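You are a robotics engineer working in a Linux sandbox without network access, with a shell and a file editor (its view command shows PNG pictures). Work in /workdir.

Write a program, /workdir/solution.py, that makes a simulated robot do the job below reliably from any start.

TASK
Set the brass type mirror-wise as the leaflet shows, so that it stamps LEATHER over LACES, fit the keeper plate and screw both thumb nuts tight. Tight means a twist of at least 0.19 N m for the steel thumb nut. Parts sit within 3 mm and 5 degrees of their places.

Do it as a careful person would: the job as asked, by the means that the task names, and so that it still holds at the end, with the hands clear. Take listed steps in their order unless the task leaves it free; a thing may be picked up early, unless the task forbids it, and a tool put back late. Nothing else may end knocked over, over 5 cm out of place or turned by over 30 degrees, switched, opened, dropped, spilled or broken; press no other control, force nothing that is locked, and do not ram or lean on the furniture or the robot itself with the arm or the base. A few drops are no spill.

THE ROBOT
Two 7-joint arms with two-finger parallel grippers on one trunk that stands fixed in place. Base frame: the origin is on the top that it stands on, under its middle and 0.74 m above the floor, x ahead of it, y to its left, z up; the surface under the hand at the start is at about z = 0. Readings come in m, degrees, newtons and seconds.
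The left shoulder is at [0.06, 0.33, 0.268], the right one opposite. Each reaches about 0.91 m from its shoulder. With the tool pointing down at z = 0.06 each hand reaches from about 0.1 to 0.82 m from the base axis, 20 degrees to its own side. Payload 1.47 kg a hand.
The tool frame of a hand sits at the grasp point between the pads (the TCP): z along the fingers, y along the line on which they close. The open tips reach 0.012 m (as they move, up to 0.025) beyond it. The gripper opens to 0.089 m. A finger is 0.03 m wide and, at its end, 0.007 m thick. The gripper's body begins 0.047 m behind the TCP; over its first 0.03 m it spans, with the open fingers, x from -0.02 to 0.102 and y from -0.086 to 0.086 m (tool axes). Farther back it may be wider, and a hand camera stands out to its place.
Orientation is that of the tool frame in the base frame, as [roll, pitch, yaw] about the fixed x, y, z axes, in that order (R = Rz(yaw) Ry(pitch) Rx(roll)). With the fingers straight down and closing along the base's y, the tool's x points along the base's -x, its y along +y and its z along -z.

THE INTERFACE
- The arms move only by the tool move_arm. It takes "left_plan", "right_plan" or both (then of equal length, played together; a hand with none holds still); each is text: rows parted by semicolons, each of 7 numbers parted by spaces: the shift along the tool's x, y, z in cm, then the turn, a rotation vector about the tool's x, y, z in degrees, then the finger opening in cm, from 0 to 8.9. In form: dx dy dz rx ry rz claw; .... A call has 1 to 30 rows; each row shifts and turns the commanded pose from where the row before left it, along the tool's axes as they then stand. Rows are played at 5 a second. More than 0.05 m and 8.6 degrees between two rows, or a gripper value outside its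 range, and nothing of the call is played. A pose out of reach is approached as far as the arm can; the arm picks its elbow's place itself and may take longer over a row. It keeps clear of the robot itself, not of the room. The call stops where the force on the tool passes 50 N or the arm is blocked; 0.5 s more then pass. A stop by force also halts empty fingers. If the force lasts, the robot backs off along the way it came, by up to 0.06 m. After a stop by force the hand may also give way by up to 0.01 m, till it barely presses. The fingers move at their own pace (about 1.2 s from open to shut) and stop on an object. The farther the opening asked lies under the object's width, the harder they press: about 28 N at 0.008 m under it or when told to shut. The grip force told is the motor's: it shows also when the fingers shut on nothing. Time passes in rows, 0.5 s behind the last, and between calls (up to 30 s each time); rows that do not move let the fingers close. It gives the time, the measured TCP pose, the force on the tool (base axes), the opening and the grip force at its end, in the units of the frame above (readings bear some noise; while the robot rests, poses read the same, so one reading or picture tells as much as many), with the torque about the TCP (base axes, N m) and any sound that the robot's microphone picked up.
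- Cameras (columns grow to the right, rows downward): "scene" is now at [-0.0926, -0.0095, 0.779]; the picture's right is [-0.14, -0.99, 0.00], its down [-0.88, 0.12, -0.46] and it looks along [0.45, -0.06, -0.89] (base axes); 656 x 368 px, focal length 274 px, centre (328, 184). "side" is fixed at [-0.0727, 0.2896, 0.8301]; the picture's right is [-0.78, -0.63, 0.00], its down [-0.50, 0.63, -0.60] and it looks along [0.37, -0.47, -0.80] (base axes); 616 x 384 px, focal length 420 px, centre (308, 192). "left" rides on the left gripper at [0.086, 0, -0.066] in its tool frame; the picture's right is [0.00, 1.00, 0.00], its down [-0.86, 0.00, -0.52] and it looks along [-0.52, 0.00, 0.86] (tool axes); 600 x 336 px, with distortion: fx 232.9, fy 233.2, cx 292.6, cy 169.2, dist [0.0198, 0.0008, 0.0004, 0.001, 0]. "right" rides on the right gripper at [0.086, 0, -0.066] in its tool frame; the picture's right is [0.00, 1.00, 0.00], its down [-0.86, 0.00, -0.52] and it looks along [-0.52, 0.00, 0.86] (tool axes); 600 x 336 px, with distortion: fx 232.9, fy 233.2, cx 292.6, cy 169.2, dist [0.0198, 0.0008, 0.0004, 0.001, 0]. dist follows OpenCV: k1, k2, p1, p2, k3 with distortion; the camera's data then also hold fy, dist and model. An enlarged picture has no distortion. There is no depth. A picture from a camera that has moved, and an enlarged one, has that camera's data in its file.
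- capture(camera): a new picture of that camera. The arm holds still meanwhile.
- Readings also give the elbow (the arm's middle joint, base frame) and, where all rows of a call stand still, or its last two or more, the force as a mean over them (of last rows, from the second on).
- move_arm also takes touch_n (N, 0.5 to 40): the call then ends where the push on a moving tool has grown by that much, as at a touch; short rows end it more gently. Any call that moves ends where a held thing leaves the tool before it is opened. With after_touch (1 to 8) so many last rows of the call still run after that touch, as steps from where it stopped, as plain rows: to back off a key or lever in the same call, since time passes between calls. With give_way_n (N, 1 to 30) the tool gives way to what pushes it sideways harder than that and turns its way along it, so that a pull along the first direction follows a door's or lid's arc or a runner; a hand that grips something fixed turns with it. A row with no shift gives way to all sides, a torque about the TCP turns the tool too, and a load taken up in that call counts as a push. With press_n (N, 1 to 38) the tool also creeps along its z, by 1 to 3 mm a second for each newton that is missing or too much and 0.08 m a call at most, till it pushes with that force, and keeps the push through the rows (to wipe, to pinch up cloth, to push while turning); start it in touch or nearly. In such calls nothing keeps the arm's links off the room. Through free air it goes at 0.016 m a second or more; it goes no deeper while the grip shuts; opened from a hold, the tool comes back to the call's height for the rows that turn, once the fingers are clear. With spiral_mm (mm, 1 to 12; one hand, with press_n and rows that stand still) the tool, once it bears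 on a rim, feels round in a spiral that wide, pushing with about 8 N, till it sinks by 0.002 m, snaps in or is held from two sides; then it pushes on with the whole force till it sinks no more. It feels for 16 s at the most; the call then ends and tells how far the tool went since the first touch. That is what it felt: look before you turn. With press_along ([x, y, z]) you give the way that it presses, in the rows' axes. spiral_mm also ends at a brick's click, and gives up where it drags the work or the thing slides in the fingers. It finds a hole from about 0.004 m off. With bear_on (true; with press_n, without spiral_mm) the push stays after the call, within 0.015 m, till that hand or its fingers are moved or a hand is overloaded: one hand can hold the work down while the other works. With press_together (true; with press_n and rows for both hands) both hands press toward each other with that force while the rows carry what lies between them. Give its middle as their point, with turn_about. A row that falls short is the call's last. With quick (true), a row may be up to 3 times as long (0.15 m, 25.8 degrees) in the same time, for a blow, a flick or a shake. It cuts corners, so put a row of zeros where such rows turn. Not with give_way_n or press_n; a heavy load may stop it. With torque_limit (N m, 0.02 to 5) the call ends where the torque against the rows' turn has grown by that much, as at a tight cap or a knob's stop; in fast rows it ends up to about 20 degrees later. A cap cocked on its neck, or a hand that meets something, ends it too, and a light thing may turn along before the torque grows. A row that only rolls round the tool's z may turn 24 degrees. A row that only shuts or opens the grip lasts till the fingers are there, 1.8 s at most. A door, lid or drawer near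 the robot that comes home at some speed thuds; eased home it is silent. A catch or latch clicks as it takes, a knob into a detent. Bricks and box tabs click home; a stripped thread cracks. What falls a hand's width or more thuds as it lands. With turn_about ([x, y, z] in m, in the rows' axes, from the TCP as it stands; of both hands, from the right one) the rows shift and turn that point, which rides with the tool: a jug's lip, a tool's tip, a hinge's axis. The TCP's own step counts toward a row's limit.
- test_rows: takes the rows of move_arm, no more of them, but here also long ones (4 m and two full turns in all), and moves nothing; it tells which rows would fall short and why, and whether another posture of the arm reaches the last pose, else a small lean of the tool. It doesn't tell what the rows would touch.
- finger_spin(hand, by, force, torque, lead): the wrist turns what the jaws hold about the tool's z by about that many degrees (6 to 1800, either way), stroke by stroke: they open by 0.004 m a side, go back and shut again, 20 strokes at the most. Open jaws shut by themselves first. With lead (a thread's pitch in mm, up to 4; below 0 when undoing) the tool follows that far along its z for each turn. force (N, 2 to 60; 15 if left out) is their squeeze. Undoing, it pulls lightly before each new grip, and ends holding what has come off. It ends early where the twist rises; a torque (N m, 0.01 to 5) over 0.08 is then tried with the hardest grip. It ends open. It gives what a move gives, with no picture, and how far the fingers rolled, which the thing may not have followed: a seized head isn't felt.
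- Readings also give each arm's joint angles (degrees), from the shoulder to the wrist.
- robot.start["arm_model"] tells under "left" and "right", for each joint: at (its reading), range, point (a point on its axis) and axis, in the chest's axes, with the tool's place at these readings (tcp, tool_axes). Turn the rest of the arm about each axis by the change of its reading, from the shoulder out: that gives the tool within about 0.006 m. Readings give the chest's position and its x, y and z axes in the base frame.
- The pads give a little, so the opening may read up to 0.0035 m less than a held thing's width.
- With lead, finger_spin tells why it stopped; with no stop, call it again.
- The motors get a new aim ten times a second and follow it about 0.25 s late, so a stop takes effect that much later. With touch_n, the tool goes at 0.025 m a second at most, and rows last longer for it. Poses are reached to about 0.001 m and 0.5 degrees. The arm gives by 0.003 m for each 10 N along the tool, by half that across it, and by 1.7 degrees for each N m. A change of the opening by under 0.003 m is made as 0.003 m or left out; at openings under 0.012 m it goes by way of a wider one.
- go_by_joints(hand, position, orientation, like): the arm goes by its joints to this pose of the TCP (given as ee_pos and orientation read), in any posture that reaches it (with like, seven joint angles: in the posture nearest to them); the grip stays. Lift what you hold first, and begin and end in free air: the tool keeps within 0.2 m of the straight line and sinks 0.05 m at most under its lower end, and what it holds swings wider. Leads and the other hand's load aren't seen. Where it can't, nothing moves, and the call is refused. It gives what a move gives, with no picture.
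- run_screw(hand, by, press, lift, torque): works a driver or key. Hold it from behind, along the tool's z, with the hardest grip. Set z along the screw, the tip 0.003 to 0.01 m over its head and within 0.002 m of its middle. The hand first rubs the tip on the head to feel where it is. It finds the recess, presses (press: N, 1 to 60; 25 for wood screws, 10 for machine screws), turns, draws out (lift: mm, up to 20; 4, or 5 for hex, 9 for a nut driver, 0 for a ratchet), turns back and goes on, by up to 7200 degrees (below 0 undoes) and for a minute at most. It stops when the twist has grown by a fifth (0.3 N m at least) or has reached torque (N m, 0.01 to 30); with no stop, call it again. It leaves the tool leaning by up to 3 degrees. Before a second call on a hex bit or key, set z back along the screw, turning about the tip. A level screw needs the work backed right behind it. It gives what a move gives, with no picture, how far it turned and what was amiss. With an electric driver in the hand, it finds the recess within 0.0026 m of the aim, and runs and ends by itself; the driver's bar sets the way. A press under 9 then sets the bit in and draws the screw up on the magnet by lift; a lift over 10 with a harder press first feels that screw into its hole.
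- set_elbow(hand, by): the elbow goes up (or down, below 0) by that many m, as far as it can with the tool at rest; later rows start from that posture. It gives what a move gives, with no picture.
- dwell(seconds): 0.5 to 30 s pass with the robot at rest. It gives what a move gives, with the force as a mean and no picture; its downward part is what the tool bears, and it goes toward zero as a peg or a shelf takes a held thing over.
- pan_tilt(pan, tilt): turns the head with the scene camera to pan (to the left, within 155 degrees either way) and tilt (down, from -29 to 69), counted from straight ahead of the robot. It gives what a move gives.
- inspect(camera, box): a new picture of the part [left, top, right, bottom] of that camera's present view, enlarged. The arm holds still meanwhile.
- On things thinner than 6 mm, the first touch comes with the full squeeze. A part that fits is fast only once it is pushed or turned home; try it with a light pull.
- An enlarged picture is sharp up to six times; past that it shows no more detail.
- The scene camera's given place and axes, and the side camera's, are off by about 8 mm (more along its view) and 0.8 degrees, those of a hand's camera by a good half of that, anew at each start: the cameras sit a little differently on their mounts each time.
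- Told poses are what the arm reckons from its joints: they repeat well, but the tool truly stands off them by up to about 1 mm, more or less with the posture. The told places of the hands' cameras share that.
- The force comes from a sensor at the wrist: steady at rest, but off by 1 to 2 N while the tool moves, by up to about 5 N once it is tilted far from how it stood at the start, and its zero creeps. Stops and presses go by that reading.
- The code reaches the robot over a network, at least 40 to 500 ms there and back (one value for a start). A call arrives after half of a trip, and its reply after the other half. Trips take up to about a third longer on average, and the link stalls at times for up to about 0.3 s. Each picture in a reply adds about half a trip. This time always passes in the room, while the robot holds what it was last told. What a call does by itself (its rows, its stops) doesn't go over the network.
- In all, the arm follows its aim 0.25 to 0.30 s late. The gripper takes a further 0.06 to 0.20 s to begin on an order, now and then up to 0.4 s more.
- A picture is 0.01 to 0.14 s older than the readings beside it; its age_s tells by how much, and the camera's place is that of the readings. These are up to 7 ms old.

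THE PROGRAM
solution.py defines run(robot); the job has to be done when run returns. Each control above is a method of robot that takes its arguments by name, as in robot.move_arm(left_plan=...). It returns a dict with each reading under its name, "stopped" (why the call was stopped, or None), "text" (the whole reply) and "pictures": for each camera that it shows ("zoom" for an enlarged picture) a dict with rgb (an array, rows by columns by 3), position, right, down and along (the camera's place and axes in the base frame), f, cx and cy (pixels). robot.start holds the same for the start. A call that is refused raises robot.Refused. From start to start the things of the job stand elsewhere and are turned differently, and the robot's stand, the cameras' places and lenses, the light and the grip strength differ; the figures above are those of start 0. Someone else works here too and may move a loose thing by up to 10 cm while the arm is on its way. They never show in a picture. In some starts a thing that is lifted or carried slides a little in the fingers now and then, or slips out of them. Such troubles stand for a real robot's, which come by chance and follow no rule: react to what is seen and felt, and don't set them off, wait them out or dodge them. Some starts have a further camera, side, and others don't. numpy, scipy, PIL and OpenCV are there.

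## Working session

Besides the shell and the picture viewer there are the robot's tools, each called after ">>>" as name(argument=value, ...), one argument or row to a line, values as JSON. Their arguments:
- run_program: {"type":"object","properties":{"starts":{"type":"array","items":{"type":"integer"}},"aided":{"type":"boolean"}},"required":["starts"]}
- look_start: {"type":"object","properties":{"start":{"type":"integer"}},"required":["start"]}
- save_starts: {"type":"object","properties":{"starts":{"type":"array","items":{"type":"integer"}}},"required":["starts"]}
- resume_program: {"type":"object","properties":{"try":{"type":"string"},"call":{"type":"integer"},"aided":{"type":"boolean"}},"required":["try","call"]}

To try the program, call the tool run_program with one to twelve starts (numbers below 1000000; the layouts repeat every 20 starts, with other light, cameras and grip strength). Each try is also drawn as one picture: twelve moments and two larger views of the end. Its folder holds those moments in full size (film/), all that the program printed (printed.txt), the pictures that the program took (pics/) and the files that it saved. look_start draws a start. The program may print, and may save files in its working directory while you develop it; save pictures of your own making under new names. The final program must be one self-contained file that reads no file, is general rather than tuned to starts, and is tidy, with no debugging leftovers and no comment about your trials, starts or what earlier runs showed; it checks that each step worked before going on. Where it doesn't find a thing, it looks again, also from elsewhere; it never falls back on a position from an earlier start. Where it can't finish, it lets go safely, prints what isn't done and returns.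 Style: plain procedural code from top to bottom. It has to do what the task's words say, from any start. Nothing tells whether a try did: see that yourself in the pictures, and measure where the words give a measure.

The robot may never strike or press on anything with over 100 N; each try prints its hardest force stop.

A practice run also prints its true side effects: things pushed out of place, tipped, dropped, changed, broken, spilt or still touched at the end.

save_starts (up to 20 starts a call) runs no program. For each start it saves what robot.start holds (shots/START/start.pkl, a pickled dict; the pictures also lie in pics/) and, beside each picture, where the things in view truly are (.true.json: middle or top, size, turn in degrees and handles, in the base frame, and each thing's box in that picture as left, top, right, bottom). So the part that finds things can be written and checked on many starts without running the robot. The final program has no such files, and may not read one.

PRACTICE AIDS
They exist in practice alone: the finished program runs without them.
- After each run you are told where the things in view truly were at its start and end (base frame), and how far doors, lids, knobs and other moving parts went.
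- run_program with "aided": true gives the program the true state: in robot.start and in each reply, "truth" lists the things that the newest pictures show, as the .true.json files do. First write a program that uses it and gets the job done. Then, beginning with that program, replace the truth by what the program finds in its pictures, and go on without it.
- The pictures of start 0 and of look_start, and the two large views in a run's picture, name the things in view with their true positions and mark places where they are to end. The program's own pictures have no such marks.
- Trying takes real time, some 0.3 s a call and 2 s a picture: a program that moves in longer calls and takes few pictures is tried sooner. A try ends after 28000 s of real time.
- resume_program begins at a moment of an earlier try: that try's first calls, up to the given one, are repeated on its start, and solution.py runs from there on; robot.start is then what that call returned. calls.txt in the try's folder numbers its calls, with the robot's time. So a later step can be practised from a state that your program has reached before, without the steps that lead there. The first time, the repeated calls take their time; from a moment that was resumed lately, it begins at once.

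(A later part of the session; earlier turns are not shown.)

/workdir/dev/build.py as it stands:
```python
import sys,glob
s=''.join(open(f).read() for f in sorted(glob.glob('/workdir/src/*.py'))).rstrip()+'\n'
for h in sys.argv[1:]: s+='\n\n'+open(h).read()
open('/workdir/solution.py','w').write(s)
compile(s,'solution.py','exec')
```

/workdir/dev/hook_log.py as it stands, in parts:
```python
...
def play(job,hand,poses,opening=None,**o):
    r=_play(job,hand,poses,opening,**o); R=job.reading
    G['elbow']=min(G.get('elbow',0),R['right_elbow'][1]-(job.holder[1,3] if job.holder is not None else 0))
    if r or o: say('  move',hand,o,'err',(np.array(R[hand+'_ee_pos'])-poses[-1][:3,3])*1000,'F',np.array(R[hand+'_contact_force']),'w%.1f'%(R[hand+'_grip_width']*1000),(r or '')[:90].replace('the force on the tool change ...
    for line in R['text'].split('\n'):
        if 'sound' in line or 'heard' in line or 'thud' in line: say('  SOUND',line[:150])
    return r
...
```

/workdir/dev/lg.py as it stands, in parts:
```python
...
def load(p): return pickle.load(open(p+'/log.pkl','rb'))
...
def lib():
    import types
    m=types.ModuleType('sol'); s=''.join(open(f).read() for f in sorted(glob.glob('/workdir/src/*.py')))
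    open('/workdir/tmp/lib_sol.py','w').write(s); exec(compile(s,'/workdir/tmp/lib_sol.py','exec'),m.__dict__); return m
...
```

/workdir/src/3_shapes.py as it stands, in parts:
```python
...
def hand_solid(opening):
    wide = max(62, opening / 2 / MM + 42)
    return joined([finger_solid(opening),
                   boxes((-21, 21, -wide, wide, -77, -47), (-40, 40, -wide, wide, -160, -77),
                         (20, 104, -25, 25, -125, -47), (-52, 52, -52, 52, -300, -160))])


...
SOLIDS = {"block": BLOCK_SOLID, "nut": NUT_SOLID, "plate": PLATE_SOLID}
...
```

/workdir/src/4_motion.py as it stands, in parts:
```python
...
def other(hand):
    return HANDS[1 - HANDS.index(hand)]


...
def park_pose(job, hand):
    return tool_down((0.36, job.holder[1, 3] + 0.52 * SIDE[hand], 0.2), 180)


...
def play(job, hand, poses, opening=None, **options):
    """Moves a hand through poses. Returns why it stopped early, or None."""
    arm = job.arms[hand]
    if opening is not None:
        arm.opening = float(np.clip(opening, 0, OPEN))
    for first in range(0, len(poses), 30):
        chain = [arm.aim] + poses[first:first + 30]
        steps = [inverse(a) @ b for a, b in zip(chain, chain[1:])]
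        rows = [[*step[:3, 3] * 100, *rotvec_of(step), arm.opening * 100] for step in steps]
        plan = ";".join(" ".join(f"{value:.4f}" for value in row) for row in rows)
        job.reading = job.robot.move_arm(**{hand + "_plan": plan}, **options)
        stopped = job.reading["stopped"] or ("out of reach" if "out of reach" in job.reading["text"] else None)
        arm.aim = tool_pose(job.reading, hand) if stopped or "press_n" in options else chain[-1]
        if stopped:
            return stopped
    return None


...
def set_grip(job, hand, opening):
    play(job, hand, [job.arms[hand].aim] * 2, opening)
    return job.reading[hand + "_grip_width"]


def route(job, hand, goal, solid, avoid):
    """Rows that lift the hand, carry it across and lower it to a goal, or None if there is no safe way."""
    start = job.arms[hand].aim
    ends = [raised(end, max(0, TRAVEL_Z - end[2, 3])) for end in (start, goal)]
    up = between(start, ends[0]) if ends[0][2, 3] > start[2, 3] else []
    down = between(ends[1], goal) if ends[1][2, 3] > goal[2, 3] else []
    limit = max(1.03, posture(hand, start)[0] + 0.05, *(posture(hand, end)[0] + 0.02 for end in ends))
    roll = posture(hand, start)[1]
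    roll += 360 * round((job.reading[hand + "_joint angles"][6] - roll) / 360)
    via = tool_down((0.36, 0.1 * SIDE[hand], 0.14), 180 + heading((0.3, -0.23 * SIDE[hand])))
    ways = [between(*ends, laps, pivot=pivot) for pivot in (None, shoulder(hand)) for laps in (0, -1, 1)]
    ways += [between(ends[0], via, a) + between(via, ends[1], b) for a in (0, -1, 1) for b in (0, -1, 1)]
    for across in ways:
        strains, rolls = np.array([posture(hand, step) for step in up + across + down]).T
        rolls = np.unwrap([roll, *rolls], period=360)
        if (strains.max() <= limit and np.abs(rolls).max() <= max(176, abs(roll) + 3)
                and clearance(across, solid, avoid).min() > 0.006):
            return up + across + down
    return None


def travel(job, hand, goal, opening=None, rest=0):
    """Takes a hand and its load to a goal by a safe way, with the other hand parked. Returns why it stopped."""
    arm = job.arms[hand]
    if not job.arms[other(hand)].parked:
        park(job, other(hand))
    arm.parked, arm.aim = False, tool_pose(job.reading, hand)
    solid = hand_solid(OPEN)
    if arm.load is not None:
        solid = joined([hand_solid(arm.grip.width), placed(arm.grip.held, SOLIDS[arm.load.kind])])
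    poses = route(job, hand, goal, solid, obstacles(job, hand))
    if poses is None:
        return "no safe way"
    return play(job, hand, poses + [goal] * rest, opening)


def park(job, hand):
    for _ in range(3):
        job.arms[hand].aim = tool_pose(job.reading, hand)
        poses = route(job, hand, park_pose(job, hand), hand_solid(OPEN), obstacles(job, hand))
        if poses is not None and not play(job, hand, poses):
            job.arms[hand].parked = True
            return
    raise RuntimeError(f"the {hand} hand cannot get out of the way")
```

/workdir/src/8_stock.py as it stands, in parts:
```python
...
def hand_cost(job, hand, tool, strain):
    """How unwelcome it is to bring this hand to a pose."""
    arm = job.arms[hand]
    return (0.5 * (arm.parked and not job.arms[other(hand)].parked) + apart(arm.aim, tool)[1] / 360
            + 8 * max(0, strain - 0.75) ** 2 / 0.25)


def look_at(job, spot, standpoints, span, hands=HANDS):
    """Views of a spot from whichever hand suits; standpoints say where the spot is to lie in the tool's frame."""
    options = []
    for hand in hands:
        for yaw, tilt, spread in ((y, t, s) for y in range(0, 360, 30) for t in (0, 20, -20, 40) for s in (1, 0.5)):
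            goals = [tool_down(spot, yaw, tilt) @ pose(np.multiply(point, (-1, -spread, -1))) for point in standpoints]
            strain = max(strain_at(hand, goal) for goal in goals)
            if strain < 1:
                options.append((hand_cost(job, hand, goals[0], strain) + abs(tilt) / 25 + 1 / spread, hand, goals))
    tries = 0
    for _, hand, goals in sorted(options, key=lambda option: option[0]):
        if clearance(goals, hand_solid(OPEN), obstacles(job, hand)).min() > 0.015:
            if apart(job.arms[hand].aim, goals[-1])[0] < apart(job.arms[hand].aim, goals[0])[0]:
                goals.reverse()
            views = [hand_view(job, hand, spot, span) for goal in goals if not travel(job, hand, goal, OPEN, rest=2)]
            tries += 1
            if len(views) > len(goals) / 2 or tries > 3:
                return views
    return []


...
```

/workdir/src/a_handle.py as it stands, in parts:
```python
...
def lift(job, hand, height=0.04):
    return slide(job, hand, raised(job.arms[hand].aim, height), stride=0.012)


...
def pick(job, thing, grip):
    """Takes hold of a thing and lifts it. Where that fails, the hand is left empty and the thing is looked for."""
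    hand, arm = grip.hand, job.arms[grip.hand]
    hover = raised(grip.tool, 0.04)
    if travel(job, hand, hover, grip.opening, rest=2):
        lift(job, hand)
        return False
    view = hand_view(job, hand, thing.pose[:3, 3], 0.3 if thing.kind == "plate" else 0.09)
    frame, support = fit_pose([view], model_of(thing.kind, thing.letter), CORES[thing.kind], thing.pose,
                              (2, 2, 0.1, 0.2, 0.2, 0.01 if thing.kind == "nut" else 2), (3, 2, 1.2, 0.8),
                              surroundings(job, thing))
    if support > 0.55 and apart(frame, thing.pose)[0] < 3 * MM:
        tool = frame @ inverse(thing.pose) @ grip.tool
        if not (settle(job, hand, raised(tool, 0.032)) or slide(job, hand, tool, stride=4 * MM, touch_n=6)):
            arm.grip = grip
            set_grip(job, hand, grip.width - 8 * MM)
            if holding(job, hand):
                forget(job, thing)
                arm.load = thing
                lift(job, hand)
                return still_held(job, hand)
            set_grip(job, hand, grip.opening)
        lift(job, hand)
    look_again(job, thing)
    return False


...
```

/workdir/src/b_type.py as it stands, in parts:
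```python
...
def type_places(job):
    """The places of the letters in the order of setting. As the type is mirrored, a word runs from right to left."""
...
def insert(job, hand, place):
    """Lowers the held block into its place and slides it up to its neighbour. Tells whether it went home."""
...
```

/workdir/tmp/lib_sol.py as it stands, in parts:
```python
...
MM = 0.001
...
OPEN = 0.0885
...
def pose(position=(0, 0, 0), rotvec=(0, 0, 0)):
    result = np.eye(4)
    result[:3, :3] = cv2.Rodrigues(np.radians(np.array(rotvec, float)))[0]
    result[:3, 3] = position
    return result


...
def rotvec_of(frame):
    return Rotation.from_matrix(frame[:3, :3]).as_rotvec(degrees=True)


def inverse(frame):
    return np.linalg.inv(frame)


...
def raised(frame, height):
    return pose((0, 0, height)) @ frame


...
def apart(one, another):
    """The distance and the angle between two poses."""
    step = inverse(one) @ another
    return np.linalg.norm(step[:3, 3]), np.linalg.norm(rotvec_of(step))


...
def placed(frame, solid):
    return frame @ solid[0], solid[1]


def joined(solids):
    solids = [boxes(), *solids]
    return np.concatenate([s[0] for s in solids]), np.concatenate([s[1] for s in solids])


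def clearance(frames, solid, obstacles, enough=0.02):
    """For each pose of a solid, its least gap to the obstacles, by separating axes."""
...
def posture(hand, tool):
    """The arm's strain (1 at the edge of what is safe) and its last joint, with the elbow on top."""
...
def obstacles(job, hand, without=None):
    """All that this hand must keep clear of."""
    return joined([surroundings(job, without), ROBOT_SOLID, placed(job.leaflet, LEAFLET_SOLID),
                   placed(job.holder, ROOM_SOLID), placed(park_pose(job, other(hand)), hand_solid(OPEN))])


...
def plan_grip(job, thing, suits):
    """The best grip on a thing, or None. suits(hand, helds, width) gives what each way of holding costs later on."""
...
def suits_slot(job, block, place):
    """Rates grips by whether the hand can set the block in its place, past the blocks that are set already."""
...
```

```bash
cd /workdir && cat src/5_vision.py src/6_setup.py
```

```text
# ---------------------------------------------------------------- seeing

def camera_pose(picture):
    result = pose(picture["position"])
    axes = np.column_stack([picture["right"], picture["down"], picture["along"]])
    result[:3, :3] = Rotation.from_matrix(axes).as_matrix()
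    return result


def make_view(picture, correction):
    """An enlarged picture with its camera's corrected pose."""
    rgb = picture["rgb"].astype(np.float32)
    return Record(pose=camera_pose(picture) @ correction, focal=picture["f"],
                  centre=np.array([picture["cx"], picture["cy"]]), rgb=cv2.GaussianBlur(rgb, (0, 0), 0.8),
                  screens=boxes(), tool=None)


def project(view, points):
    local = (points - view.pose[:3, 3]) @ view.pose[:3, :3]
    return local[..., :2] / np.maximum(local[..., 2:], 1e-3) * view.focal + view.centre


def sample(image, pixels):
    pixels = pixels.astype(np.float32)
    return cv2.remap(image, pixels[..., 0], pixels[..., 1], cv2.INTER_LINEAR, borderMode=cv2.BORDER_REPLICATE)


def in_picture(view, pixels, margin=2):
    height, width = view.rgb.shape[:2]
    return ((pixels >= margin) & (pixels < [width - 1 - margin, height - 1 - margin])).all(axis=-1)


def enlarge(job, camera, at, correction, target, span):
    """A view of a target that shows a given span across, from a camera that stands at a pose."""
    lens = job.robot.start["pictures"][camera]
    size = np.array(lens["rgb"].shape[1::-1])
    local = apply(inverse(at), target)
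    middle = local[:2] / local[2] * lens["f"] + [lens["cx"], lens["cy"]]
    half = size / 2 * np.clip(span * lens["f"] / local[2] / size[0], 1 / 6, 0.98)
    middle = np.clip(middle, half, size - half)
    box = [int(round(value)) for value in (*(middle - half), *(middle + half))]
    return make_view(job.robot.inspect(camera=camera, box=box)["pictures"]["zoom"], correction)


def hand_view(job, hand, target, span):
    arm = job.arms[hand]
    view = enlarge(job, hand, arm.aim @ arm.mount @ arm.correction, arm.correction, target, span)
    view.tool = view.pose @ inverse(arm.mount @ arm.correction)
    view.screens = placed(view.tool, finger_solid(job.reading[hand + "_grip_width"]))
    return view


def scene_view(job, target, span):
    return enlarge(job, "scene", job.head @ job.head_correction, job.head_correction, target, span)


def from_above(view, grid):
    """A view's colours at a grid of points, and which of those points it shows."""
    pixels = project(view, grid)
    shrink = np.linalg.norm(pixels[1, 1] - pixels[0, 0]) / 2 ** 0.5
    image = cv2.GaussianBlur(view.rgb, (0, 0), 0.4 * shrink) if shrink > 1.5 else view.rgb
    return sample(image, pixels), in_picture(view, pixels)


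def ground_grid(middle, reach, cell, height):
    x, y = (middle[k] + cell * np.arange(-round(reach[k] / cell), round(reach[k] / cell) + 1) for k in (0, 1))
    return np.stack([*np.meshgrid(x, y), np.full((len(y), len(x)), height)], axis=-1)


def edge_field(colours):
    """The edges of an image as two channels: their strength times cosine and sine of twice their angle."""
    logs = np.log(colours + 25)
    dx, dy = cv2.Sobel(logs, -1, 1, 0, scale=1 / 8), cv2.Sobel(logs, -1, 0, 1, scale=1 / 8)
    field = np.stack([(dy ** 2 - dx ** 2).mean(axis=2), (-2 * dx * dy).mean(axis=2)], axis=-1)
    return cv2.GaussianBlur(field / (np.linalg.norm(field, axis=2, keepdims=True) + 0.05 ** 2), (0, 0), 0.8)


def on_ground(points, eye, height):
    """Where points appear on a level plane, seen from the eye."""
    return eye[:2] + (points[:, :2] - eye[:2]) * (height - eye[2]) / (points[:, 2:] - eye[2])


def seen_edges(model, core, frame, eye):
    if core is None:
        return model
    return model[~hidden(model[:, :3], apply(inverse(frame), eye), core, 0.3 * MM)]


def match(views, model, core, guesses, reach, cell, tint=None):
    """Slides each guessed pose over the ground and scores how well the views show the model's edges there.

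    The guesses share their x and y. A tint gives, for a view and the colours on a grid, how much each
    point looks like the thing, and for a pose the polygons that should look so and those that shouldn't.
    Returns for each guess a map of scores, and the grid of shifts that belongs to the maps.
    """
    middle = guesses[0][:3, 3]
    height = np.mean([guess[2, 3] for guess in guesses])
    pad = int((np.linalg.norm(model[:, :3], axis=1).max() * 1.3 + 0.006) / cell)
    grid = ground_grid(middle, np.round(np.divide(reach, cell)) * cell + pad * cell, cell, height)
    scores = [0] * len(guesses)
    for view in views:
        eye = view.pose[:3, 3]
        colours, shown = from_above(view, grid)
        shown &= ~hidden(grid.reshape(-1, 3), eye, view.screens, -2 * MM).reshape(shown.shape)
        looks = np.zeros(shown.shape) if tint is None else tint[0](view, colours)
        field = (np.dstack([edge_field(colours), looks]) * shown[..., None]).astype(np.float32)
        for k, guess in enumerate(guesses):
            part = seen_edges(model, core, guess, eye)
            spots = on_ground(apply(guess, part[:, :3]), eye, height)
            ahead = on_ground(apply(guess, part[:, :3] + part[:, 3:6] * MM), eye, height) - spots
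            angle = 2 * np.arctan2(ahead[:, 1], ahead[:, 0])
            weight = np.minimum(np.linalg.norm(ahead, axis=1) / MM, 1)
            column, row = np.clip(np.round((spots - middle[:2]) / cell).astype(int) + pad, 0, 2 * pad).T
            stamp = np.zeros((2 * pad + 1, 2 * pad + 1, 3), np.float32)
            np.add.at(stamp, (row, column), np.column_stack([np.cos(angle), np.sin(angle), 0 * angle])
                      * (weight / weight.sum())[:, None])
            if tint is not None:
                stamp[..., 2] = tint[1](guess, eye, lambda p: (on_ground(p, eye, height) - middle[:2]) / cell + pad,
                                        stamp.shape[:2])
            scores[k] = scores[k] + cv2.matchTemplate(field, stamp, cv2.TM_CCORR) / len(views)
    return scores, (grid[pad:-pad, pad:-pad] - middle) * [1, 1, 0]


def best_matches(views, model, core, guesses, reach, cell, tint=None):
    """Each guess at its best shift, as (score, pose), the best first."""
    scores, shifts = match(views, model, core, guesses, reach, cell, tint)
    found = [(float(score.max()), pose(shifts.reshape(-1, 3)[score.argmax()]) @ guess)
             for score, guess in zip(scores, guesses)]
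    return sorted(found, key=lambda item: -item[0])


def find_edges(view, frame, part, reach):
    """Looks across each projected edge for the picture's edge. Returns its pixels, normals and what was found."""
    points = apply(frame, part[:, :3])
    pixels = project(view, points)
    along = unit(project(view, points + part[:, 3:6] @ frame[:3, :3].T * 0.1 * MM) - pixels)
    across = along[:, ::-1] * [1, -1]
    reach = max(2.0, reach * view.focal / np.median((points - view.pose[:3, 3]) @ view.pose[:3, 2]))
    steps = np.linspace(-reach - 1, reach + 1, int(min(4 * reach, 120)) // 2 * 2 + 5)
    profile = sum(sample(view.rgb, (pixels + k * along)[:, None] + across[:, None] * steps[:, None])
                  for k in (-1.5, 0, 1.5)) / 3
    slope = (profile[:, 2:] - profile[:, :-2]) / (steps[2] - steps[0])
    strength = np.where(part[:, 6:] == 0, np.sqrt((slope ** 2).mean(axis=2)), slope.mean(axis=2) * part[:, 6:])
    contrast = strength / (profile[:, 1:-1].mean(axis=2) + 25)
    left, mid, right = strength[:, :-2], strength[:, 1:-1], strength[:, 2:]
    worth = ((mid >= left) & (mid > right)) * np.minimum(contrast[:, 1:-1], 0.1) * (1.5 - (steps[2:-2] / reach) ** 2)
    pick = (np.arange(len(part)), worth.argmax(axis=1))
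    offset = steps[2:-2][pick[1]] + (steps[1] - steps[0]) * np.clip(
        (left - right)[pick] / np.minimum(2 * (left - 2 * mid + right)[pick], -1e-6), -0.5, 0.5)
    found = (worth[pick] > 0) & (contrast[:, 1:-1][pick] > 0.018)
    return pixels + across * offset[:, None], across, found


def fit_edges(views, model, core, place, spread, reaches, screens=None):
    """Fits numbers, each near zero within its spread, so that place(numbers, view) puts the model on its edges.

    Returns the numbers and the share of the edges in sight that the pictures bear out.
    """
    numbers = np.zeros(len(spread))
    for reach in reaches:
        sightings, count = [], 0
        for view in views:
            frame, eye = place(numbers, view), view.pose[:3, 3]
            part = seen_edges(model, core, frame, eye)
            points = apply(frame, part[:, :3])
            free = in_picture(view, project(view, points), 4) & ~hidden(points, eye, view.screens, -0.5 * MM)
            if screens is not None:
                free &= ~hidden(points, eye, screens, 0.7 * MM)
            if free.sum() > 2:
                pixels, across, found = find_edges(view, frame, part[free], reach)
                scale = np.median((points[free] - eye) @ view.pose[:3, 2]) / view.focal
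                sightings.append((view, part[free][found], pixels[found], across[found] * scale))
                count += free.sum()
        if sum(len(sighting[1]) for sighting in sightings) < 10:
            return numbers, 0.0

        def misses(values):
            return np.concatenate([((project(v, apply(place(values, v), part[:, :3])) - pixels) * across).sum(axis=1)
                                   for v, part, pixels, across in sightings])

        miss = misses(numbers)
        slopes = np.column_stack([(misses(numbers + step) - miss) / 1e-3 for step in np.diag(spread) * 1e-3])
        change = np.zeros(len(spread))
        for _ in range(6):
            weight = 1 / (1 + ((miss + slopes @ change) / (reach / 3)) ** 2) ** 2 / (reach / 1.5) ** 2
            change = -np.linalg.solve((slopes.T * weight) @ slopes + np.eye(len(spread)),
                                      (slopes.T * weight) @ miss + numbers / spread)
        numbers = numbers + change * spread
    return numbers, float((np.abs(miss + slopes @ change) < reach / 2).sum() / count)


def fit_pose(views, model, core, guess, spread, reaches, screens=None):
    """Refines a pose. The spread is in mm along and in degrees about the base's axes; reaches are in mm.

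    Each of several views may be off by a little of its own.
    """
    def place(numbers, view=None):
        frame = moved_to(pose(rotvec=numbers[3:6]) @ guess, guess[:3, 3] + numbers[:3] * MM)
        for k, own in enumerate(numbers[6:].reshape(-1, 2)):
            if views[k] is view:
                frame[:3, 3] += view.pose[:3, :2] @ own * MM
        return frame

    spread = np.array([*spread, *[0.25] * 2 * len(views) * (len(views) > 1)], float)
    numbers, support = fit_edges(views, model, core, place, spread, np.array(reaches) * MM, screens)
    return place(numbers), support


# ---------------------------------------------------------------- finding the work

def new_job(robot):
    """The record of all that is known."""
    job = Record(robot=robot, reading=robot.start, arms={}, things=[], holder=None, leaflet=None,
                 head=None, head_correction=np.eye(4))
    for hand in HANDS:
        aim = tool_pose(robot.start, hand)
        job.arms[hand] = Record(aim=aim, opening=OPEN, parked=False, load=None, grip=None, holder=None,
                                mount=inverse(aim) @ camera_pose(robot.start["pictures"][hand]), correction=np.eye(4))
    return job


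def aim_head(job, target):
    way = np.subtract(target, job.robot.start["pictures"]["scene"]["position"])
    job.robot.pan_tilt(pan=float(heading(way)), tilt=float(min(slant(unit(way)) - 90, 68)))
    job.head = camera_pose(job.robot.capture(camera="scene")["pictures"]["scene"])


def find_holder(job):
    """Finds the holder and its board with the head camera."""
    model = np.vstack([HOLDER_OUTLINE, HOLDER_SLOTS, HOLDER_HANDLE])
    for target in ((0.35, 0, HOLDER_TOP), (0.35, 0.2, HOLDER_TOP), (0.35, -0.2, HOLDER_TOP)):
        aim_head(job, target)
        view = scene_view(job, target, 1.05)
        guesses = [pose(target, (0, 0, yaw)) for yaw in range(-30, 31, 2)]
        for _, guess in best_matches([view], model, None, guesses, (0.15, 0.2), 2 * MM)[:3]:
            holder, support = fit_pose([view], np.vstack([HOLDER_OUTLINE, BOARD_OUTLINE]), None, guess,
                                       (10, 10, 15, 1, 1, 2), (8, 8, 5, 3, 2))
            if support > 0.6:
                job.holder = moved_to(level(holder), (*holder[:2, 3], HOLDER_TOP))
                return view, holder
    raise RuntimeError("the type holder is not in sight")


def correct_head(job, view, holder_seen):
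    """Corrects the head camera's pose so that it shows the holder where it is known to be."""
    truer = job.holder @ inverse(holder_seen) @ view.pose
    job.head_correction = job.head_correction @ inverse(view.pose) @ truer
    view.pose = truer
    return job.holder


def find_leaflet(job):
    """Finds the foot of the leaflet, which stands behind the board and is in the hands' way."""
    for span in (0.9, 1.2):
        middle = apply(job.holder, (0.23, 0, -HOLDER_TOP))
        view = scene_view(job, middle, span)
        guesses = [moved_to(job.holder, middle) @ turn(z=yaw) for yaw in range(-16, 17)]
        fits = [fit_pose([view], LEAFLET_FOOT, None, guess, (10, 10, 0.1, 0.1, 0.1, 2), (12, 8, 4, 2))
                for _, guess in best_matches([view], LEAFLET_FOOT, None, guesses, (0.07, 0.12), 2 * MM)[:3]]
        leaflet, support = max(fits, key=lambda fit: fit[1])
        if support > 0.6:
            job.leaflet = leaflet
            return
    raise RuntimeError("the leaflet is not in sight")


def fit_mount(views, holder):
    """The camera's correction and the holder's pose that explain views of it from all round, and their support."""
    model = np.vstack([HOLDER_OUTLINE, HOLDER_SLOTS, HOLDER_HANDLE])
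    guesses = [holder @ turn(z=yaw) for yaw in range(-4, 5)]
    seen = [fit_pose([view], HOLDER_OUTLINE, None, best_matches([view], model, None, guesses, (0.03, 0.03), 2 * MM)[0][1],
                     (10, 10, 12, 0.6, 0.6, 2), (10, 8, 5, 3, 2))[0] for view in views]
    middle = np.array([*np.mean([frame[:2, 3] for frame in seen], axis=0), HOLDER_TOP])
    holder = pose(middle, (0, 0, np.median([heading(frame[:3, 0]) for frame in seen])))
    offset = np.mean([(middle - frame[:3, 3]) @ view.pose[:3, :3] for frame, view in zip(seen, views)], axis=0)

    def split(numbers):
        return pose(offset + numbers[6:9] * MM, numbers[9:]), holder @ pose(numbers[:3] * MM, numbers[3:6])

    def place(numbers, view):
        correction, frame = split(numbers)
        return view.pose @ inverse(view.pose @ correction) @ frame

    spread = np.array([10, 10, 0.01, 0.1, 0.1, 2, 6, 6, 10, 1, 1, 1])
    numbers, support = fit_edges(views, HOLDER_OUTLINE, None, place, spread, np.array([6, 6, 4, 2, 1, 1]) * MM)
    return *split(numbers), support


def calibrate(job, hand):
    """Finds how the hand's camera truly sits, and the holder's pose. Tells whether that worked."""
    arm = job.arms[hand]
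    bearing = heading(job.holder[:3, 3] - shoulder(hand))
    views = []
    for yaw in (40, 130, 220, 310):
        attitude = tool_down((0, 0, 0), bearing + yaw * SIDE[hand], 15)
        goal = moved_to(attitude, apply(job.holder, (0, 0, 0.175)) - apply(attitude, arm.mount[:3, 3]))
        if not travel(job, hand, goal, OPEN, rest=3):
            views.append(hand_view(job, hand, job.holder[:3, 3], 0.32))
    if len(views) < 3:
        return False
    correction, holder, support = fit_mount(views, job.holder)
    if support > 0.7:
        arm.correction, arm.holder, job.holder = arm.correction @ correction, holder, level(holder)
    return support > 0.7


def set_up(job):
    for hand in HANDS:
        if slide(job, hand, tool_down((0.38, 0.4 * SIDE[hand], 0.22), 120 * SIDE[hand])):
            raise RuntimeError(f"the {hand} hand cannot get out of the way")
    view, seen = find_holder(job)
    seen = correct_head(job, view, seen)
    find_leaflet(job)
    for hand in HANDS:
        if not (calibrate(job, hand) or calibrate(job, hand)):
            raise RuntimeError(f"the {hand} camera does not make out the holder")
    job.leaflet = job.holder @ inverse(seen) @ job.leaflet
    correct_head(job, view, seen)
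```

```bash
cd /workdir && cat src/7_things.py; cat dev/lg.py
```

```text
# ---------------------------------------------------------------- telling the things apart

BLOCK_RESTS = ((turn(), 12.2 * MM, 180), (turn(x=180), 12.2 * MM, 180),  # attitude, height, yaws that differ
               (turn(y=90), 8 * MM, 360), (turn(x=100.6), 10.5 * MM, 360))
RESTS = {"block": [((attitude @ turn(z=half))[2, :3], height) for attitude, height, _ in BLOCK_RESTS for half in (0, 180)],
         "nut": [(np.array([0, 0, 1]), 5 * MM)],
         "plate": [(np.array([0, 0, 1]), 2 * MM)]}  # the way that points up, and the height


def yellowness(colours):
    return np.log((np.minimum(1.15 * colours[..., 0], colours[..., 1]) + 8) / (colours[..., 2] + 8))


def brass_share(view, colours):
    """From 0 to 1: how much each colour looks like brass, which may also be burnt out to white."""
    plain = np.clip(np.percentile(yellowness(view.rgb[::8, ::8]), 55), -0.25, 0.25)
    return np.clip((yellowness(colours) - plain - 0.18) / 0.25, 0, 1)


def brass_tint(view, colours):
    glare = np.clip((colours[..., :2].min(axis=-1) - 225) / 20, 0, 1)
    return np.maximum(2 * brass_share(view, colours) - 1, 1.5 * glare - 1)


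def paint(stamp, pixels, value):
    cv2.fillConvexPoly(stamp, cv2.convexHull(np.round(pixels * 16).astype(np.int32)), value, shift=4)


def block_stamp(frame, eye, to_pixels, shape):
    """Where a block at this pose shows brass; its dark face counts a little against."""
    stamp = np.zeros(shape, np.float32)
    for points in corners(BLOCK_CORE):
        paint(stamp, to_pixels(apply(frame, points)), 1)
    if apply(inverse(frame), eye)[2] > BLOCK_HALF[2]:
        paint(stamp, to_pixels(apply(frame, np.array(BLOCK_PANEL) * MM)), -0.1)
    return stamp


def levels_near(job, spot, reach=0.025):
    """The heights of the level faces that a thing near this spot may rest on."""
    frames, halves = joined([fixtures(job)] + [thing_solid(thing) for thing in job.things if thing.kind == "plate"])
    local = np.einsum("oi,oij->oj", spot - frames[:, :3, 3], frames[:, :3, :3])
    beyond = (np.abs(local) - halves)[:, :2].max(axis=1)
    tops = frames[:, 2, 3] + halves[:, 2]
    floor = tops[beyond < -reach].max(initial=0)
    wide = halves[:, :2].min(axis=1) > 4.2 * MM
    return sorted({round(top, 3) for top in tops[(beyond < reach) & wide & (tops > floor - MM)]})


def distinct(matches, count):
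    """The best matches, without those that lie close to a better one."""
    kept = []
    for _, frame in matches:
        steps = [inverse(known) @ frame for known in kept]
        if all(np.linalg.norm(step[:3, 3]) > 4 * MM or step[2, 2] < 0.97 or abs(step[0, 0]) < 0.93 for step in steps):
            kept.append(frame)
            if len(kept) == count:
                break
    return kept


def read_letter(views, frame):
    """The letter on a block's face, the block's pose turned to suit it, and how alike they are."""
    cell, size, slack = 0.2 * MM, 76, 5
    steps = (np.arange(size + 2 * slack) - (size + 2 * slack - 1) / 2) * cell
    face = apply(frame, np.stack([*np.meshgrid(steps, steps), np.full((len(steps),) * 2, BLOCK_HALF[2])], axis=-1))
    images = [np.sqrt(from_above(view, face)[0].mean(axis=2)) for view in views
              if unit(apply(inverse(frame), view.pose[:3, 3]))[2] > 0.4]
    best = (None, frame, 0.0)
    for letter, parts in LETTERS.items() if images else ():
        shape = np.zeros((size, size), np.uint8)
        cv2.fillPoly(shape, [np.round((part[:, :2] * MM / cell + (size - 1) / 2) * 16).astype(np.int32)
                             for part in parts], 255, cv2.LINE_AA, shift=4)
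        shape = cv2.GaussianBlur(shape.astype(np.float32), (0, 0), 0.8)[3:-3, 6:-6]
        for quarters in range(4):
            likeness = np.mean([cv2.matchTemplate(np.rot90(image, quarters).copy(), shape, cv2.TM_CCOEFF_NORMED).max()
                                for image in images])
            if likeness > best[2]:
                best = (letter, frame @ turn(z=90 * quarters), likeness)
    return best


def model_of(kind, letter=None):
    if kind == "block":
        return np.vstack([BLOCK_EDGES, edges(BLOCK_PANEL, 1.5)] + ([LETTER_EDGES[letter]] if letter else []))
    return NUT_EDGES if kind == "nut" else PLATE_EDGES


def brass_cover(views, frame):
    """How well a block at this pose covers the brass in the views."""
    grid = ground_grid(frame[:3, 3], (0.03, 0.03), 0.5 * MM, frame[2, 3])
    scores = []
    for view in views:
        eye = view.pose[:3, 3]
        stamp = block_stamp(frame, eye, lambda p: (on_ground(p, eye, frame[2, 3]) - grid[0, 0, :2]) / (0.5 * MM),
                            grid.shape[:2])
        scores.append((stamp * brass_tint(view, from_above(view, grid)[0])).sum() * (0.5 * MM) ** 2 / BRASS_AREA)
    return np.mean(scores)


def unclaimed(job, kind, matches):
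    """The matches, the best first, without those that lie within a known thing or a fixture."""
    gaps = clearance([frame for _, frame in matches], CORES[kind], surroundings(job))
    return sorted((item for item, gap in zip(matches, gaps) if gap > -3.5 * MM), key=lambda item: -item[0])


def at_rest(job, kind, frame):
    """The pose freed of small errors in tilt and height, if it is close to one in which the thing lies level."""
    for up, height in RESTS[kind]:
        world_up = frame[:3, :3] @ up
        for floor in levels_near(job, frame[:3, 3]):
            if slant(world_up) < 4 and abs(frame[2, 3] - floor - height) < 1.8 * MM:
                axis = unit(np.cross(world_up, [0, 0, 1]))
                return moved_to(pose(rotvec=axis * slant(world_up)) @ frame, (*frame[:2, 3], floor + height))
    return frame


def find_block(job, views, spot, reach):
    """The block that the views show near a spot, or None."""
    model, screens = model_of("block"), surroundings(job)
    tint = (brass_tint, lambda *where: block_stamp(*where) * MM ** 2 / BRASS_AREA / 2)
    matches = []
    for floor in levels_near(job, spot):
        for attitude, height, span in BLOCK_RESTS:
            guesses = [pose((*spot[:2], floor + height), (0, 0, yaw)) @ attitude for yaw in range(0, span, 10)]
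            matches += best_matches(views, model, BLOCK_CORE, guesses, (reach, reach), MM, tint)
    best, least = None, 0.8
    for guess in distinct(unclaimed(job, "block", matches), 7):
        frame, support = fit_pose(views, model, BLOCK_CORE, guess, (2, 2, 1, 2, 2, 5), (2, 1.5, 1, 0.8), screens)
        letter, turned, likeness = read_letter(views, frame)
        if likeness > 0.75:
            frame, support = fit_pose(views, model_of("block", letter), BLOCK_CORE, turned, (1, 1, 1, 2, 2, 3),
                                      (1.5, 1, 0.8), screens)
            letter, frame, likeness = read_letter(views, frame)
        score = support + brass_cover(views, frame) / 2
        if score > least and support > 0.5:
            best, least = Record(kind="block", pose=at_rest(job, "block", frame), done=False, score=score,
                                 letter=letter if likeness > 0.8 else None), score
    return best


def find_nut(job, views, spot, reach):
    """The nut that the views show near a spot, lying flat, leaning or on its rim, or None."""
    matches = []
    for floor in levels_near(job, spot):
        for tilts in ((0,), (18, 36), (54, 72, 90)):
            guesses = [pose((*spot[:2], floor + abs(turn(y=tilt)[2, :3]) @ (12.2, 0, 5) * MM), (0, 0, yaw)) @ turn(y=tilt)
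                       for tilt in tilts for yaw in range(0, 360 if tilt else 1, 15)]
            matches += best_matches(views, NUT_EDGES, NUT_CORE, guesses, (reach, reach), MM)
    fits = [fit_pose(views, NUT_EDGES, NUT_CORE, guess, (2, 2, 2, 6, 6, 6), (2, 2, 1.5, 1, 0.8), surroundings(job))
            for _, guess in unclaimed(job, "nut", matches)[:6]]
    frame, support = max(fits, key=lambda fit: fit[1], default=(None, 0))
    if support < 0.7:
        return None
    axis = frame[:3, 2] * np.sign(frame[2, 2])
    frame = pose(frame[:3, 3], (0, 0, heading(axis))) @ turn(y=slant(axis))
    return Record(kind="nut", pose=at_rest(job, "nut", frame), done=False, score=support, letter=None)


def blue_tint(_, colours):
    blueness = np.log((colours[..., 2] + 8) / (colours[..., 0] + 8))
    return np.clip((blueness - np.median(blueness) - 0.3) / 0.15, -1, 1)


def plate_stamp(frame, _, to_pixels, shape):
    stamp = np.zeros(shape, np.float32)
    for x0, x1, y, value in ((-30, 30, 102, 1), (7, 27, 57, 0), (-27, -7, 41, 0)):
        paint(stamp, to_pixels(apply(frame, np.array(rectangle(x0, x1, -y, y, 2)) * MM)), value)
    return stamp / stamp.sum() / 2


def find_plate(job, views, spot, reach):
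    """The keeper plate that the views show near a spot, or None."""
    fits = []
    for height in (0.022, 0.04):
        guesses = [pose((*spot[:2], height), (0, 0, yaw)) for yaw in range(0, 360, 3)]
        matches = best_matches(views, PLATE_EDGES, None, guesses, (reach, reach), 2 * MM, (blue_tint, plate_stamp))
        fits += [fit_pose(views, PLATE_EDGES, None, guess @ turn(z=yaw), (5, 5, 8, 4, 4, 2), (6, 4, 3, 2, 1.5),
                          joined([thing_solid(thing) for thing in job.things]))
                 for _, guess in matches[:2] for yaw in (0, 180)]
    frame, support = max(fits, key=lambda fit: fit[1])
    return Record(kind="plate", pose=frame, done=False, score=support, letter=None) if support > 0.6 else None


def find_spots(job, view):
    """Places in a wide view that stand out and that no known thing explains, as (weight, place)."""
    cell = 1.5 * MM
    grid = apply(job.holder, ground_grid((0, 0), (0.28, 0.48), cell, -12 * MM))
    colours, shown = from_above(view, grid)
    eye = view.pose[:3, 3]
    known = np.zeros(shown.shape, np.uint8)
    solids = [placed(job.holder, joined([HOLDER_SOLID, RESTS_SOLID])), placed(job.leaflet, LEAFLET_SOLID), view.screens]
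    for points in corners(joined(solids + [thing_solid(thing) for thing in job.things])):
        if points[:, 2].max() < eye[2] - 0.02:
            flat = on_ground(apply(inverse(job.holder), points), apply(inverse(job.holder), eye), -12 * MM)
            paint(known, (flat - apply(inverse(job.holder), grid[0, 0])[:2]) / cell, 1)
    free = cv2.dilate(known | ~shown, np.ones((5, 5), np.uint8)) == 0
    field = edge_field(colours) * free[..., None]
    brass = cv2.erode(brass_share(view, colours), np.ones((3, 3), np.uint8)) * free

    def around(image, radius):
        return cv2.GaussianBlur(image.astype(np.float32), (0, 0), radius / cell)

    knobbly = around(np.linalg.norm(field, axis=2), 8 * MM) - np.linalg.norm(around(field, 8 * MM), axis=2)
    weight = (knobbly + 0.3 * around(brass, 7 * MM)) * np.clip(2 - 8 * around(brass, 35 * MM), 0, 1)
    peaks = (weight >= cv2.dilate(weight, np.ones((15, 15), np.uint8))) & (weight > 0.03)
    return sorted(zip(weight[peaks], grid[peaks]), key=lambda spot: -spot[0])


import pickle,sys,glob,numpy as np,cv2
sys.path.insert(0,'/workdir')
def load(p): return pickle.load(open(p+'/log.pkl','rb'))
def img(v): return cv2.imdecode(v['png'],1)
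def sheet(ims,cols,out,scale=1):
    ims=[cv2.resize(np.clip(i,0,255).astype(np.uint8),None,fx=scale,fy=scale,interpolation=cv2.INTER_AREA) for i in ims]
    h=max(i.shape[0] for i in ims); w=max(i.shape[1] for i in ims); rows=-(-len(ims)//cols)
    S=np.zeros((rows*h,cols*w,3),np.uint8)
    for k,i in enumerate(ims):
        if i.ndim==2: i=np.dstack([i]*3)
        S[k//cols*h:k//cols*h+i.shape[0],k%cols*w:k%cols*w+i.shape[1]]=i
    cv2.imwrite(out,S[...,::-1])
import json,os
def lib():
    import types
    m=types.ModuleType('sol'); s=''.join(open(f).read() for f in sorted(glob.glob('/workdir/src/*.py')))
    open('/workdir/tmp/lib_sol.py','w').write(s); exec(compile(s,'/workdir/tmp/lib_sol.py','exec'),m.__dict__); return m
def pic(path):
    j=json.load(open(path[:-4]+'.json')); j['rgb']=cv2.imread(path)[...,::-1]; return j
def view_of(S,d):
    v=S.Record(**d); v.rgb=cv2.GaussianBlur(img(d).astype(np.float32),(0,0),0.8); return v
def draw(S,v,frame,model,core=None,im=None,col=(255,0,0)):
    im=np.clip(v.rgb,0,255).astype(np.uint8).copy() if im is None else im
    p=S.seen_edges(model,core,frame,v.pose[:3,3])
    for x,y in S.project(v,S.apply(frame,p[:,:3])):
        if abs(x)<2000 and abs(y)<2000: cv2.circle(im,(int(round(x*16)),int(round(y*16))),16,col,-1,shift=4)
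    return im
def looks(S,pattern='/workdir/runs/00[78]*'):
    for r in sorted(glob.glob(pattern)):
        L,T,J=load(r)
        if J is None: continue
        for t in T:
            vs=[e[1] for e in L if e[0][0]=='look' and e[0][1]==t['name'] and np.allclose(e[0][2],t['centre'])]
            if vs: yield r.split('_')[-1],t,[view_of(S,v) for v in vs],J
```

```bash
cd /workdir && cat > dev/t_route.py <<'EOF'
import sys; sys.path.insert(0,'/workdir/dev')
from lg import *
np.set_printoptions(precision=3,suppress=True,linewidth=200)
S=lib()
import pickle
class U(pickle.Unpickler):
    pass
L,J=pickle.load(open('runs/010_start0/log.pkl','rb'))
tag,call,views,extra=L[-1]
job=extra[1]
print(tag,call,job.arms['right'].aim,job.arms['right'].parked,job.arms['left'].parked)
job.things=J.things
place=S.type_places(job)[0]
b=[t for t in job.things if t.letter=='L']
print([t.pose[:3,3] for t in b])
blk=b[0]
g=S.plan_grip(job,blk,S.suits_slot(job,blk,place))
print(g.hand,g.tool,S.posture(g.hand,g.tool),S.posture(g.hand,job.arms[g.hand].aim))
for h in (0,0.04,0.08):
    t=S.raised(g.tool,h); print(h,S.posture('right',t),S.clearance([t],S.hand_solid(S.OPEN),S.obstacles(job,'right')))
print(S.clearance([job.arms['right'].aim],S.hand_solid(S.OPEN),S.obstacles(job,'right')))
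EOF
OMP_NUM_THREADS=1 python3 dev/t_route.py; tail -30 runs/010_start0/calls.txt | head -14 | cut -c1-200
```

```text
look 121 [[-0.47   0.866 -0.171  0.176]
 [ 0.814  0.5    0.296  0.125]
 [ 0.342  0.    -0.94   0.098]
 [ 0.     0.     0.     1.   ]] False True
[array([0.215, 0.247, 0.026])]
right [[ 0.504  0.864 -0.     0.215]
 [ 0.864 -0.504 -0.     0.247]
 [-0.     0.    -1.     0.05 ]
 [ 0.     0.     0.     1.   ]] (np.float64(0.5978932304909681), np.float64(15.189846474415946)) (np.float64(0.8363995869006722), np.float64(-77.2552199178091))
0 (np.float64(0.5978932304909681), np.float64(15.189846474415946)) [-0.006]
0.04 (np.float64(0.5527792608084758), np.float64(15.189846474415946)) [-0.006]
0.08 (np.float64(0.5806737924236735), np.float64(15.189846474415946)) [-0.006]
[0.02]
112 218.0 s move_arm
113 218.3 s inspect
114 220.3 s move_arm
115 220.5 s inspect
116 226.3 s move_arm
117 226.6 s inspect
118 229.0 s move_arm
119 229.3 s inspect
120 231.7 s move_arm
121 232.0 s inspect
122 236.9 s move_arm
123 239.7 s move_arm
124 242.1 s move_arm
125 244.8 s move_arm
```

```bash
cd /workdir && python3 - <<'EOF'
import re
p='src/4_motion.py'; s=open(p).read()
s=s.replace('''    """Moves a hand through poses. Returns why it stopped early, or None."""
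    arm = job.arms[hand]
    if opening is not None:
        arm.opening = float(np.clip(opening, 0, OPEN))
    for first in range(0, len(poses), 30):
        chain = [arm.aim] + poses[first:first + 30]
        steps = [inverse(a) @ b for a, b in zip(chain, chain[1:])]
        rows = [[*step[:3, 3] * 100, *rotvec_of(step), arm.opening * 100] for step in steps]
''','''    """Moves a hand through poses, with one opening for all or one for each. Returns why it stopped early, or None."""
    arm = job.arms[hand]
    openings = np.broadcast_to(np.clip(arm.opening if opening is None else opening, 0, OPEN), len(poses))
    for first in range(0, len(poses), 30):
        chain = [arm.aim] + poses[first:first + 30]
        steps = [inverse(a) @ b for a, b in zip(chain, chain[1:])]
        rows = [[*step[:3, 3] * 100, *rotvec_of(step), width * 100] for step, width in zip(steps, openings[first:])]
        arm.opening = rows[-1][-1] / 100
''')
s=s.replace('''    for across in ways:
        strains''','''    room = np.clip(clearance(ends, solid, avoid).min() - MM, -0.01, 0.006)
    for across in ways:
        strains''')
s=s.replace("clearance(across, solid, avoid).min() > 0.006):","clearance(across, solid, avoid).min() > room):")
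s=s.replace('''    solid = hand_solid(OPEN)
    if arm.load is not None:
        solid = joined([hand_solid(arm.grip.width), placed(arm.grip.held, SOLIDS[arm.load.kind])])
    poses = route(job, hand, goal, solid, obstacles(job, hand))
    if poses is None:
        return "no safe way"
    return play(job, hand, poses + [goal] * rest, opening)
''','''    opening = arm.opening if opening is None else opening
    narrow = min(opening, arm.opening)
    solid = hand_solid(narrow)
    if arm.load is not None:
        solid = joined([hand_solid(arm.grip.width), placed(arm.grip.held, SOLIDS[arm.load.kind])])
    poses = route(job, hand, goal, solid, obstacles(job, hand))
    stopped = "no safe way"
    if poses is not None:
        poses += [goal] * rest
        stopped = play(job, hand, poses, [narrow] * (len(poses) - 6) + [opening] * min(6, len(poses)))
    if stopped:
        arm.setbacks.append(goal)
    return stopped
''')
s=s.replace("poses = route(job, hand, park_pose(job, hand), hand_solid(OPEN), obstacles(job, hand))","poses = route(job, hand, park_pose(job, hand), hand_solid(job.arms[hand].opening), obstacles(job, hand))")
open(p,'w').write(s)
p='src/6_setup.py'; s=open(p).read()
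s=s.replace("grip=None, holder=None,\n","grip=None, holder=None, setbacks=[],\n")
open(p,'w').write(s)
p='src/8_stock.py'; s=open(p).read()
s=s.replace('''    """How unwelcome it is to bring this hand to a pose."""
    arm = job.arms[hand]
    return (0.5 * (arm.parked and not job.arms[other(hand)].parked) + apart(arm.aim, tool)[1] / 360
            + 8 * max(0, strain - 0.75) ** 2 / 0.25)
''','''    """How unwelcome it is to bring this hand to a pose; more so where something went wrong near it before."""
    arm = job.arms[hand]
    setbacks = sum(np.hypot(*(past - tool)[:2, 3]) < 0.04 and np.trace(past[:3, :3].T @ tool[:3, :3]) > 2.8
                   for past in arm.setbacks)
    return (0.5 * (arm.parked and not job.arms[other(hand)].parked) + apart(arm.aim, tool)[1] / 360
            + 32 * max(0, strain - 0.75) ** 2 + 2 * setbacks)
''')
s=s.replace('''                options.append((hand_cost(job, hand, goals[0], strain) + abs(tilt) / 25 + 1 / spread, hand, goals))''','''                cost = max(hand_cost(job, hand, goal, strain) for goal in goals)
                options.append((cost + abs(tilt) / 25 + 1 / spread, hand, goals))''')
open(p,'w').write(s)
p='src/a_handle.py'; s=open(p).read()
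s=s.replace('''    if travel(job, hand, hover, grip.opening, rest=2):
        lift(job, hand)
        return False
''','''    if travel(job, hand, hover, grip.opening, rest=2):
        return False
''')
s=s.replace('''            set_grip(job, hand, grip.opening)
        lift(job, hand)
''','''            set_grip(job, hand, grip.opening)
        arm.setbacks.append(tool)
        lift(job, hand)
''')
open(p,'w').write(s)
EOF
python3 dev/build.py dev/hook_log.py
```

```text
(no output)
```

>>> run_program(
  starts=[0],
  aided=true,
)

```text
start 0: the program ran to its end; ended at 1370 s after 735 calls; force stops 0; side effects: none; picture: runs/011_start0/film.png
truly, at the start (base frame, m): type holder middle [0.339, -0.035, 0.029], turned -90.0 degrees; letter l block middle [0.475, -0.017, 0.011], turned -85.0 degrees; letter e block middle [0.354, 0.164, 0.026], turned 150.0 degrees; letter a block middle [0.263, -0.234, 0.026], turned 61.0 degrees; letter t block middle [0.214, 0.131, 0.026], turned -136.0 degrees; letter h block middle [0.456, -0.093, 0.012], turned -15.0 degrees; letter e block middle [0.459, 0.088, 0.012], turned -25.0 degrees; letter r block middle [0.357, -0.196, 0.026], turned 64.0 degrees; letter l block middle [0.215, 0.247, 0.026], turned 60.0 degrees; letter a block middle [0.328, -0.241, 0.026], turned -13.0 degrees; letter c block middle [0.46, 0.151, 0.012], turned 28.0 degrees; letter e block middle [0.304, -0.286, 0.026], turned -170.0 degrees; letter s block middle [0.443, 0.046, 0.026], turned 72.0 degrees; blue keeper plate middle [0.2, -0.035, 0.024], turned -90.0 degrees; steel thumb nut middle [0.266, 0.224, 0.019], turned -47.0 degrees; steel thumb nut middle [0.361, -0.305, 0.019], turned -8.0 degrees
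truly, at the end (base frame, m): type holder middle [0.339, -0.035, 0.029], turned -90.0 degrees; letter l block middle [0.283, -0.067, 0.034], turned -90.0 degrees; letter e block middle [0.317, -0.004, 0.034], turned -90.0 degrees; letter a block middle [0.317, -0.052, 0.034], turned -90.0 degrees; letter t block middle [0.317, -0.036, 0.034], turned -90.0 degrees; letter h block middle [0.317, -0.02, 0.034], turned -90.0 degrees; letter e block middle [0.317, -0.068, 0.034], turned -90.0 degrees; letter r block middle [0.316, 0.012, 0.034], turned -90.0 degrees; letter l block middle [0.316, -0.084, 0.034], turned -90.0 degrees; letter a block middle [0.283, -0.051, 0.034], turned -90.0 degrees; letter c block middle [0.282, -0.035, 0.034], turned -90.0 degrees; letter e block middle [0.282, -0.019, 0.034], turned -90.0 degrees; letter s block middle [0.282, -0.003, 0.034], turned -90.0 degrees; blue keeper plate middle [0.299, -0.034, 0.032], turned -90.0 degrees; steel thumb nut middle [0.266, 0.224, 0.019], turned -47.0 degrees; steel thumb nut middle [0.361, -0.305, 0.019], turned -8.0 degrees
```

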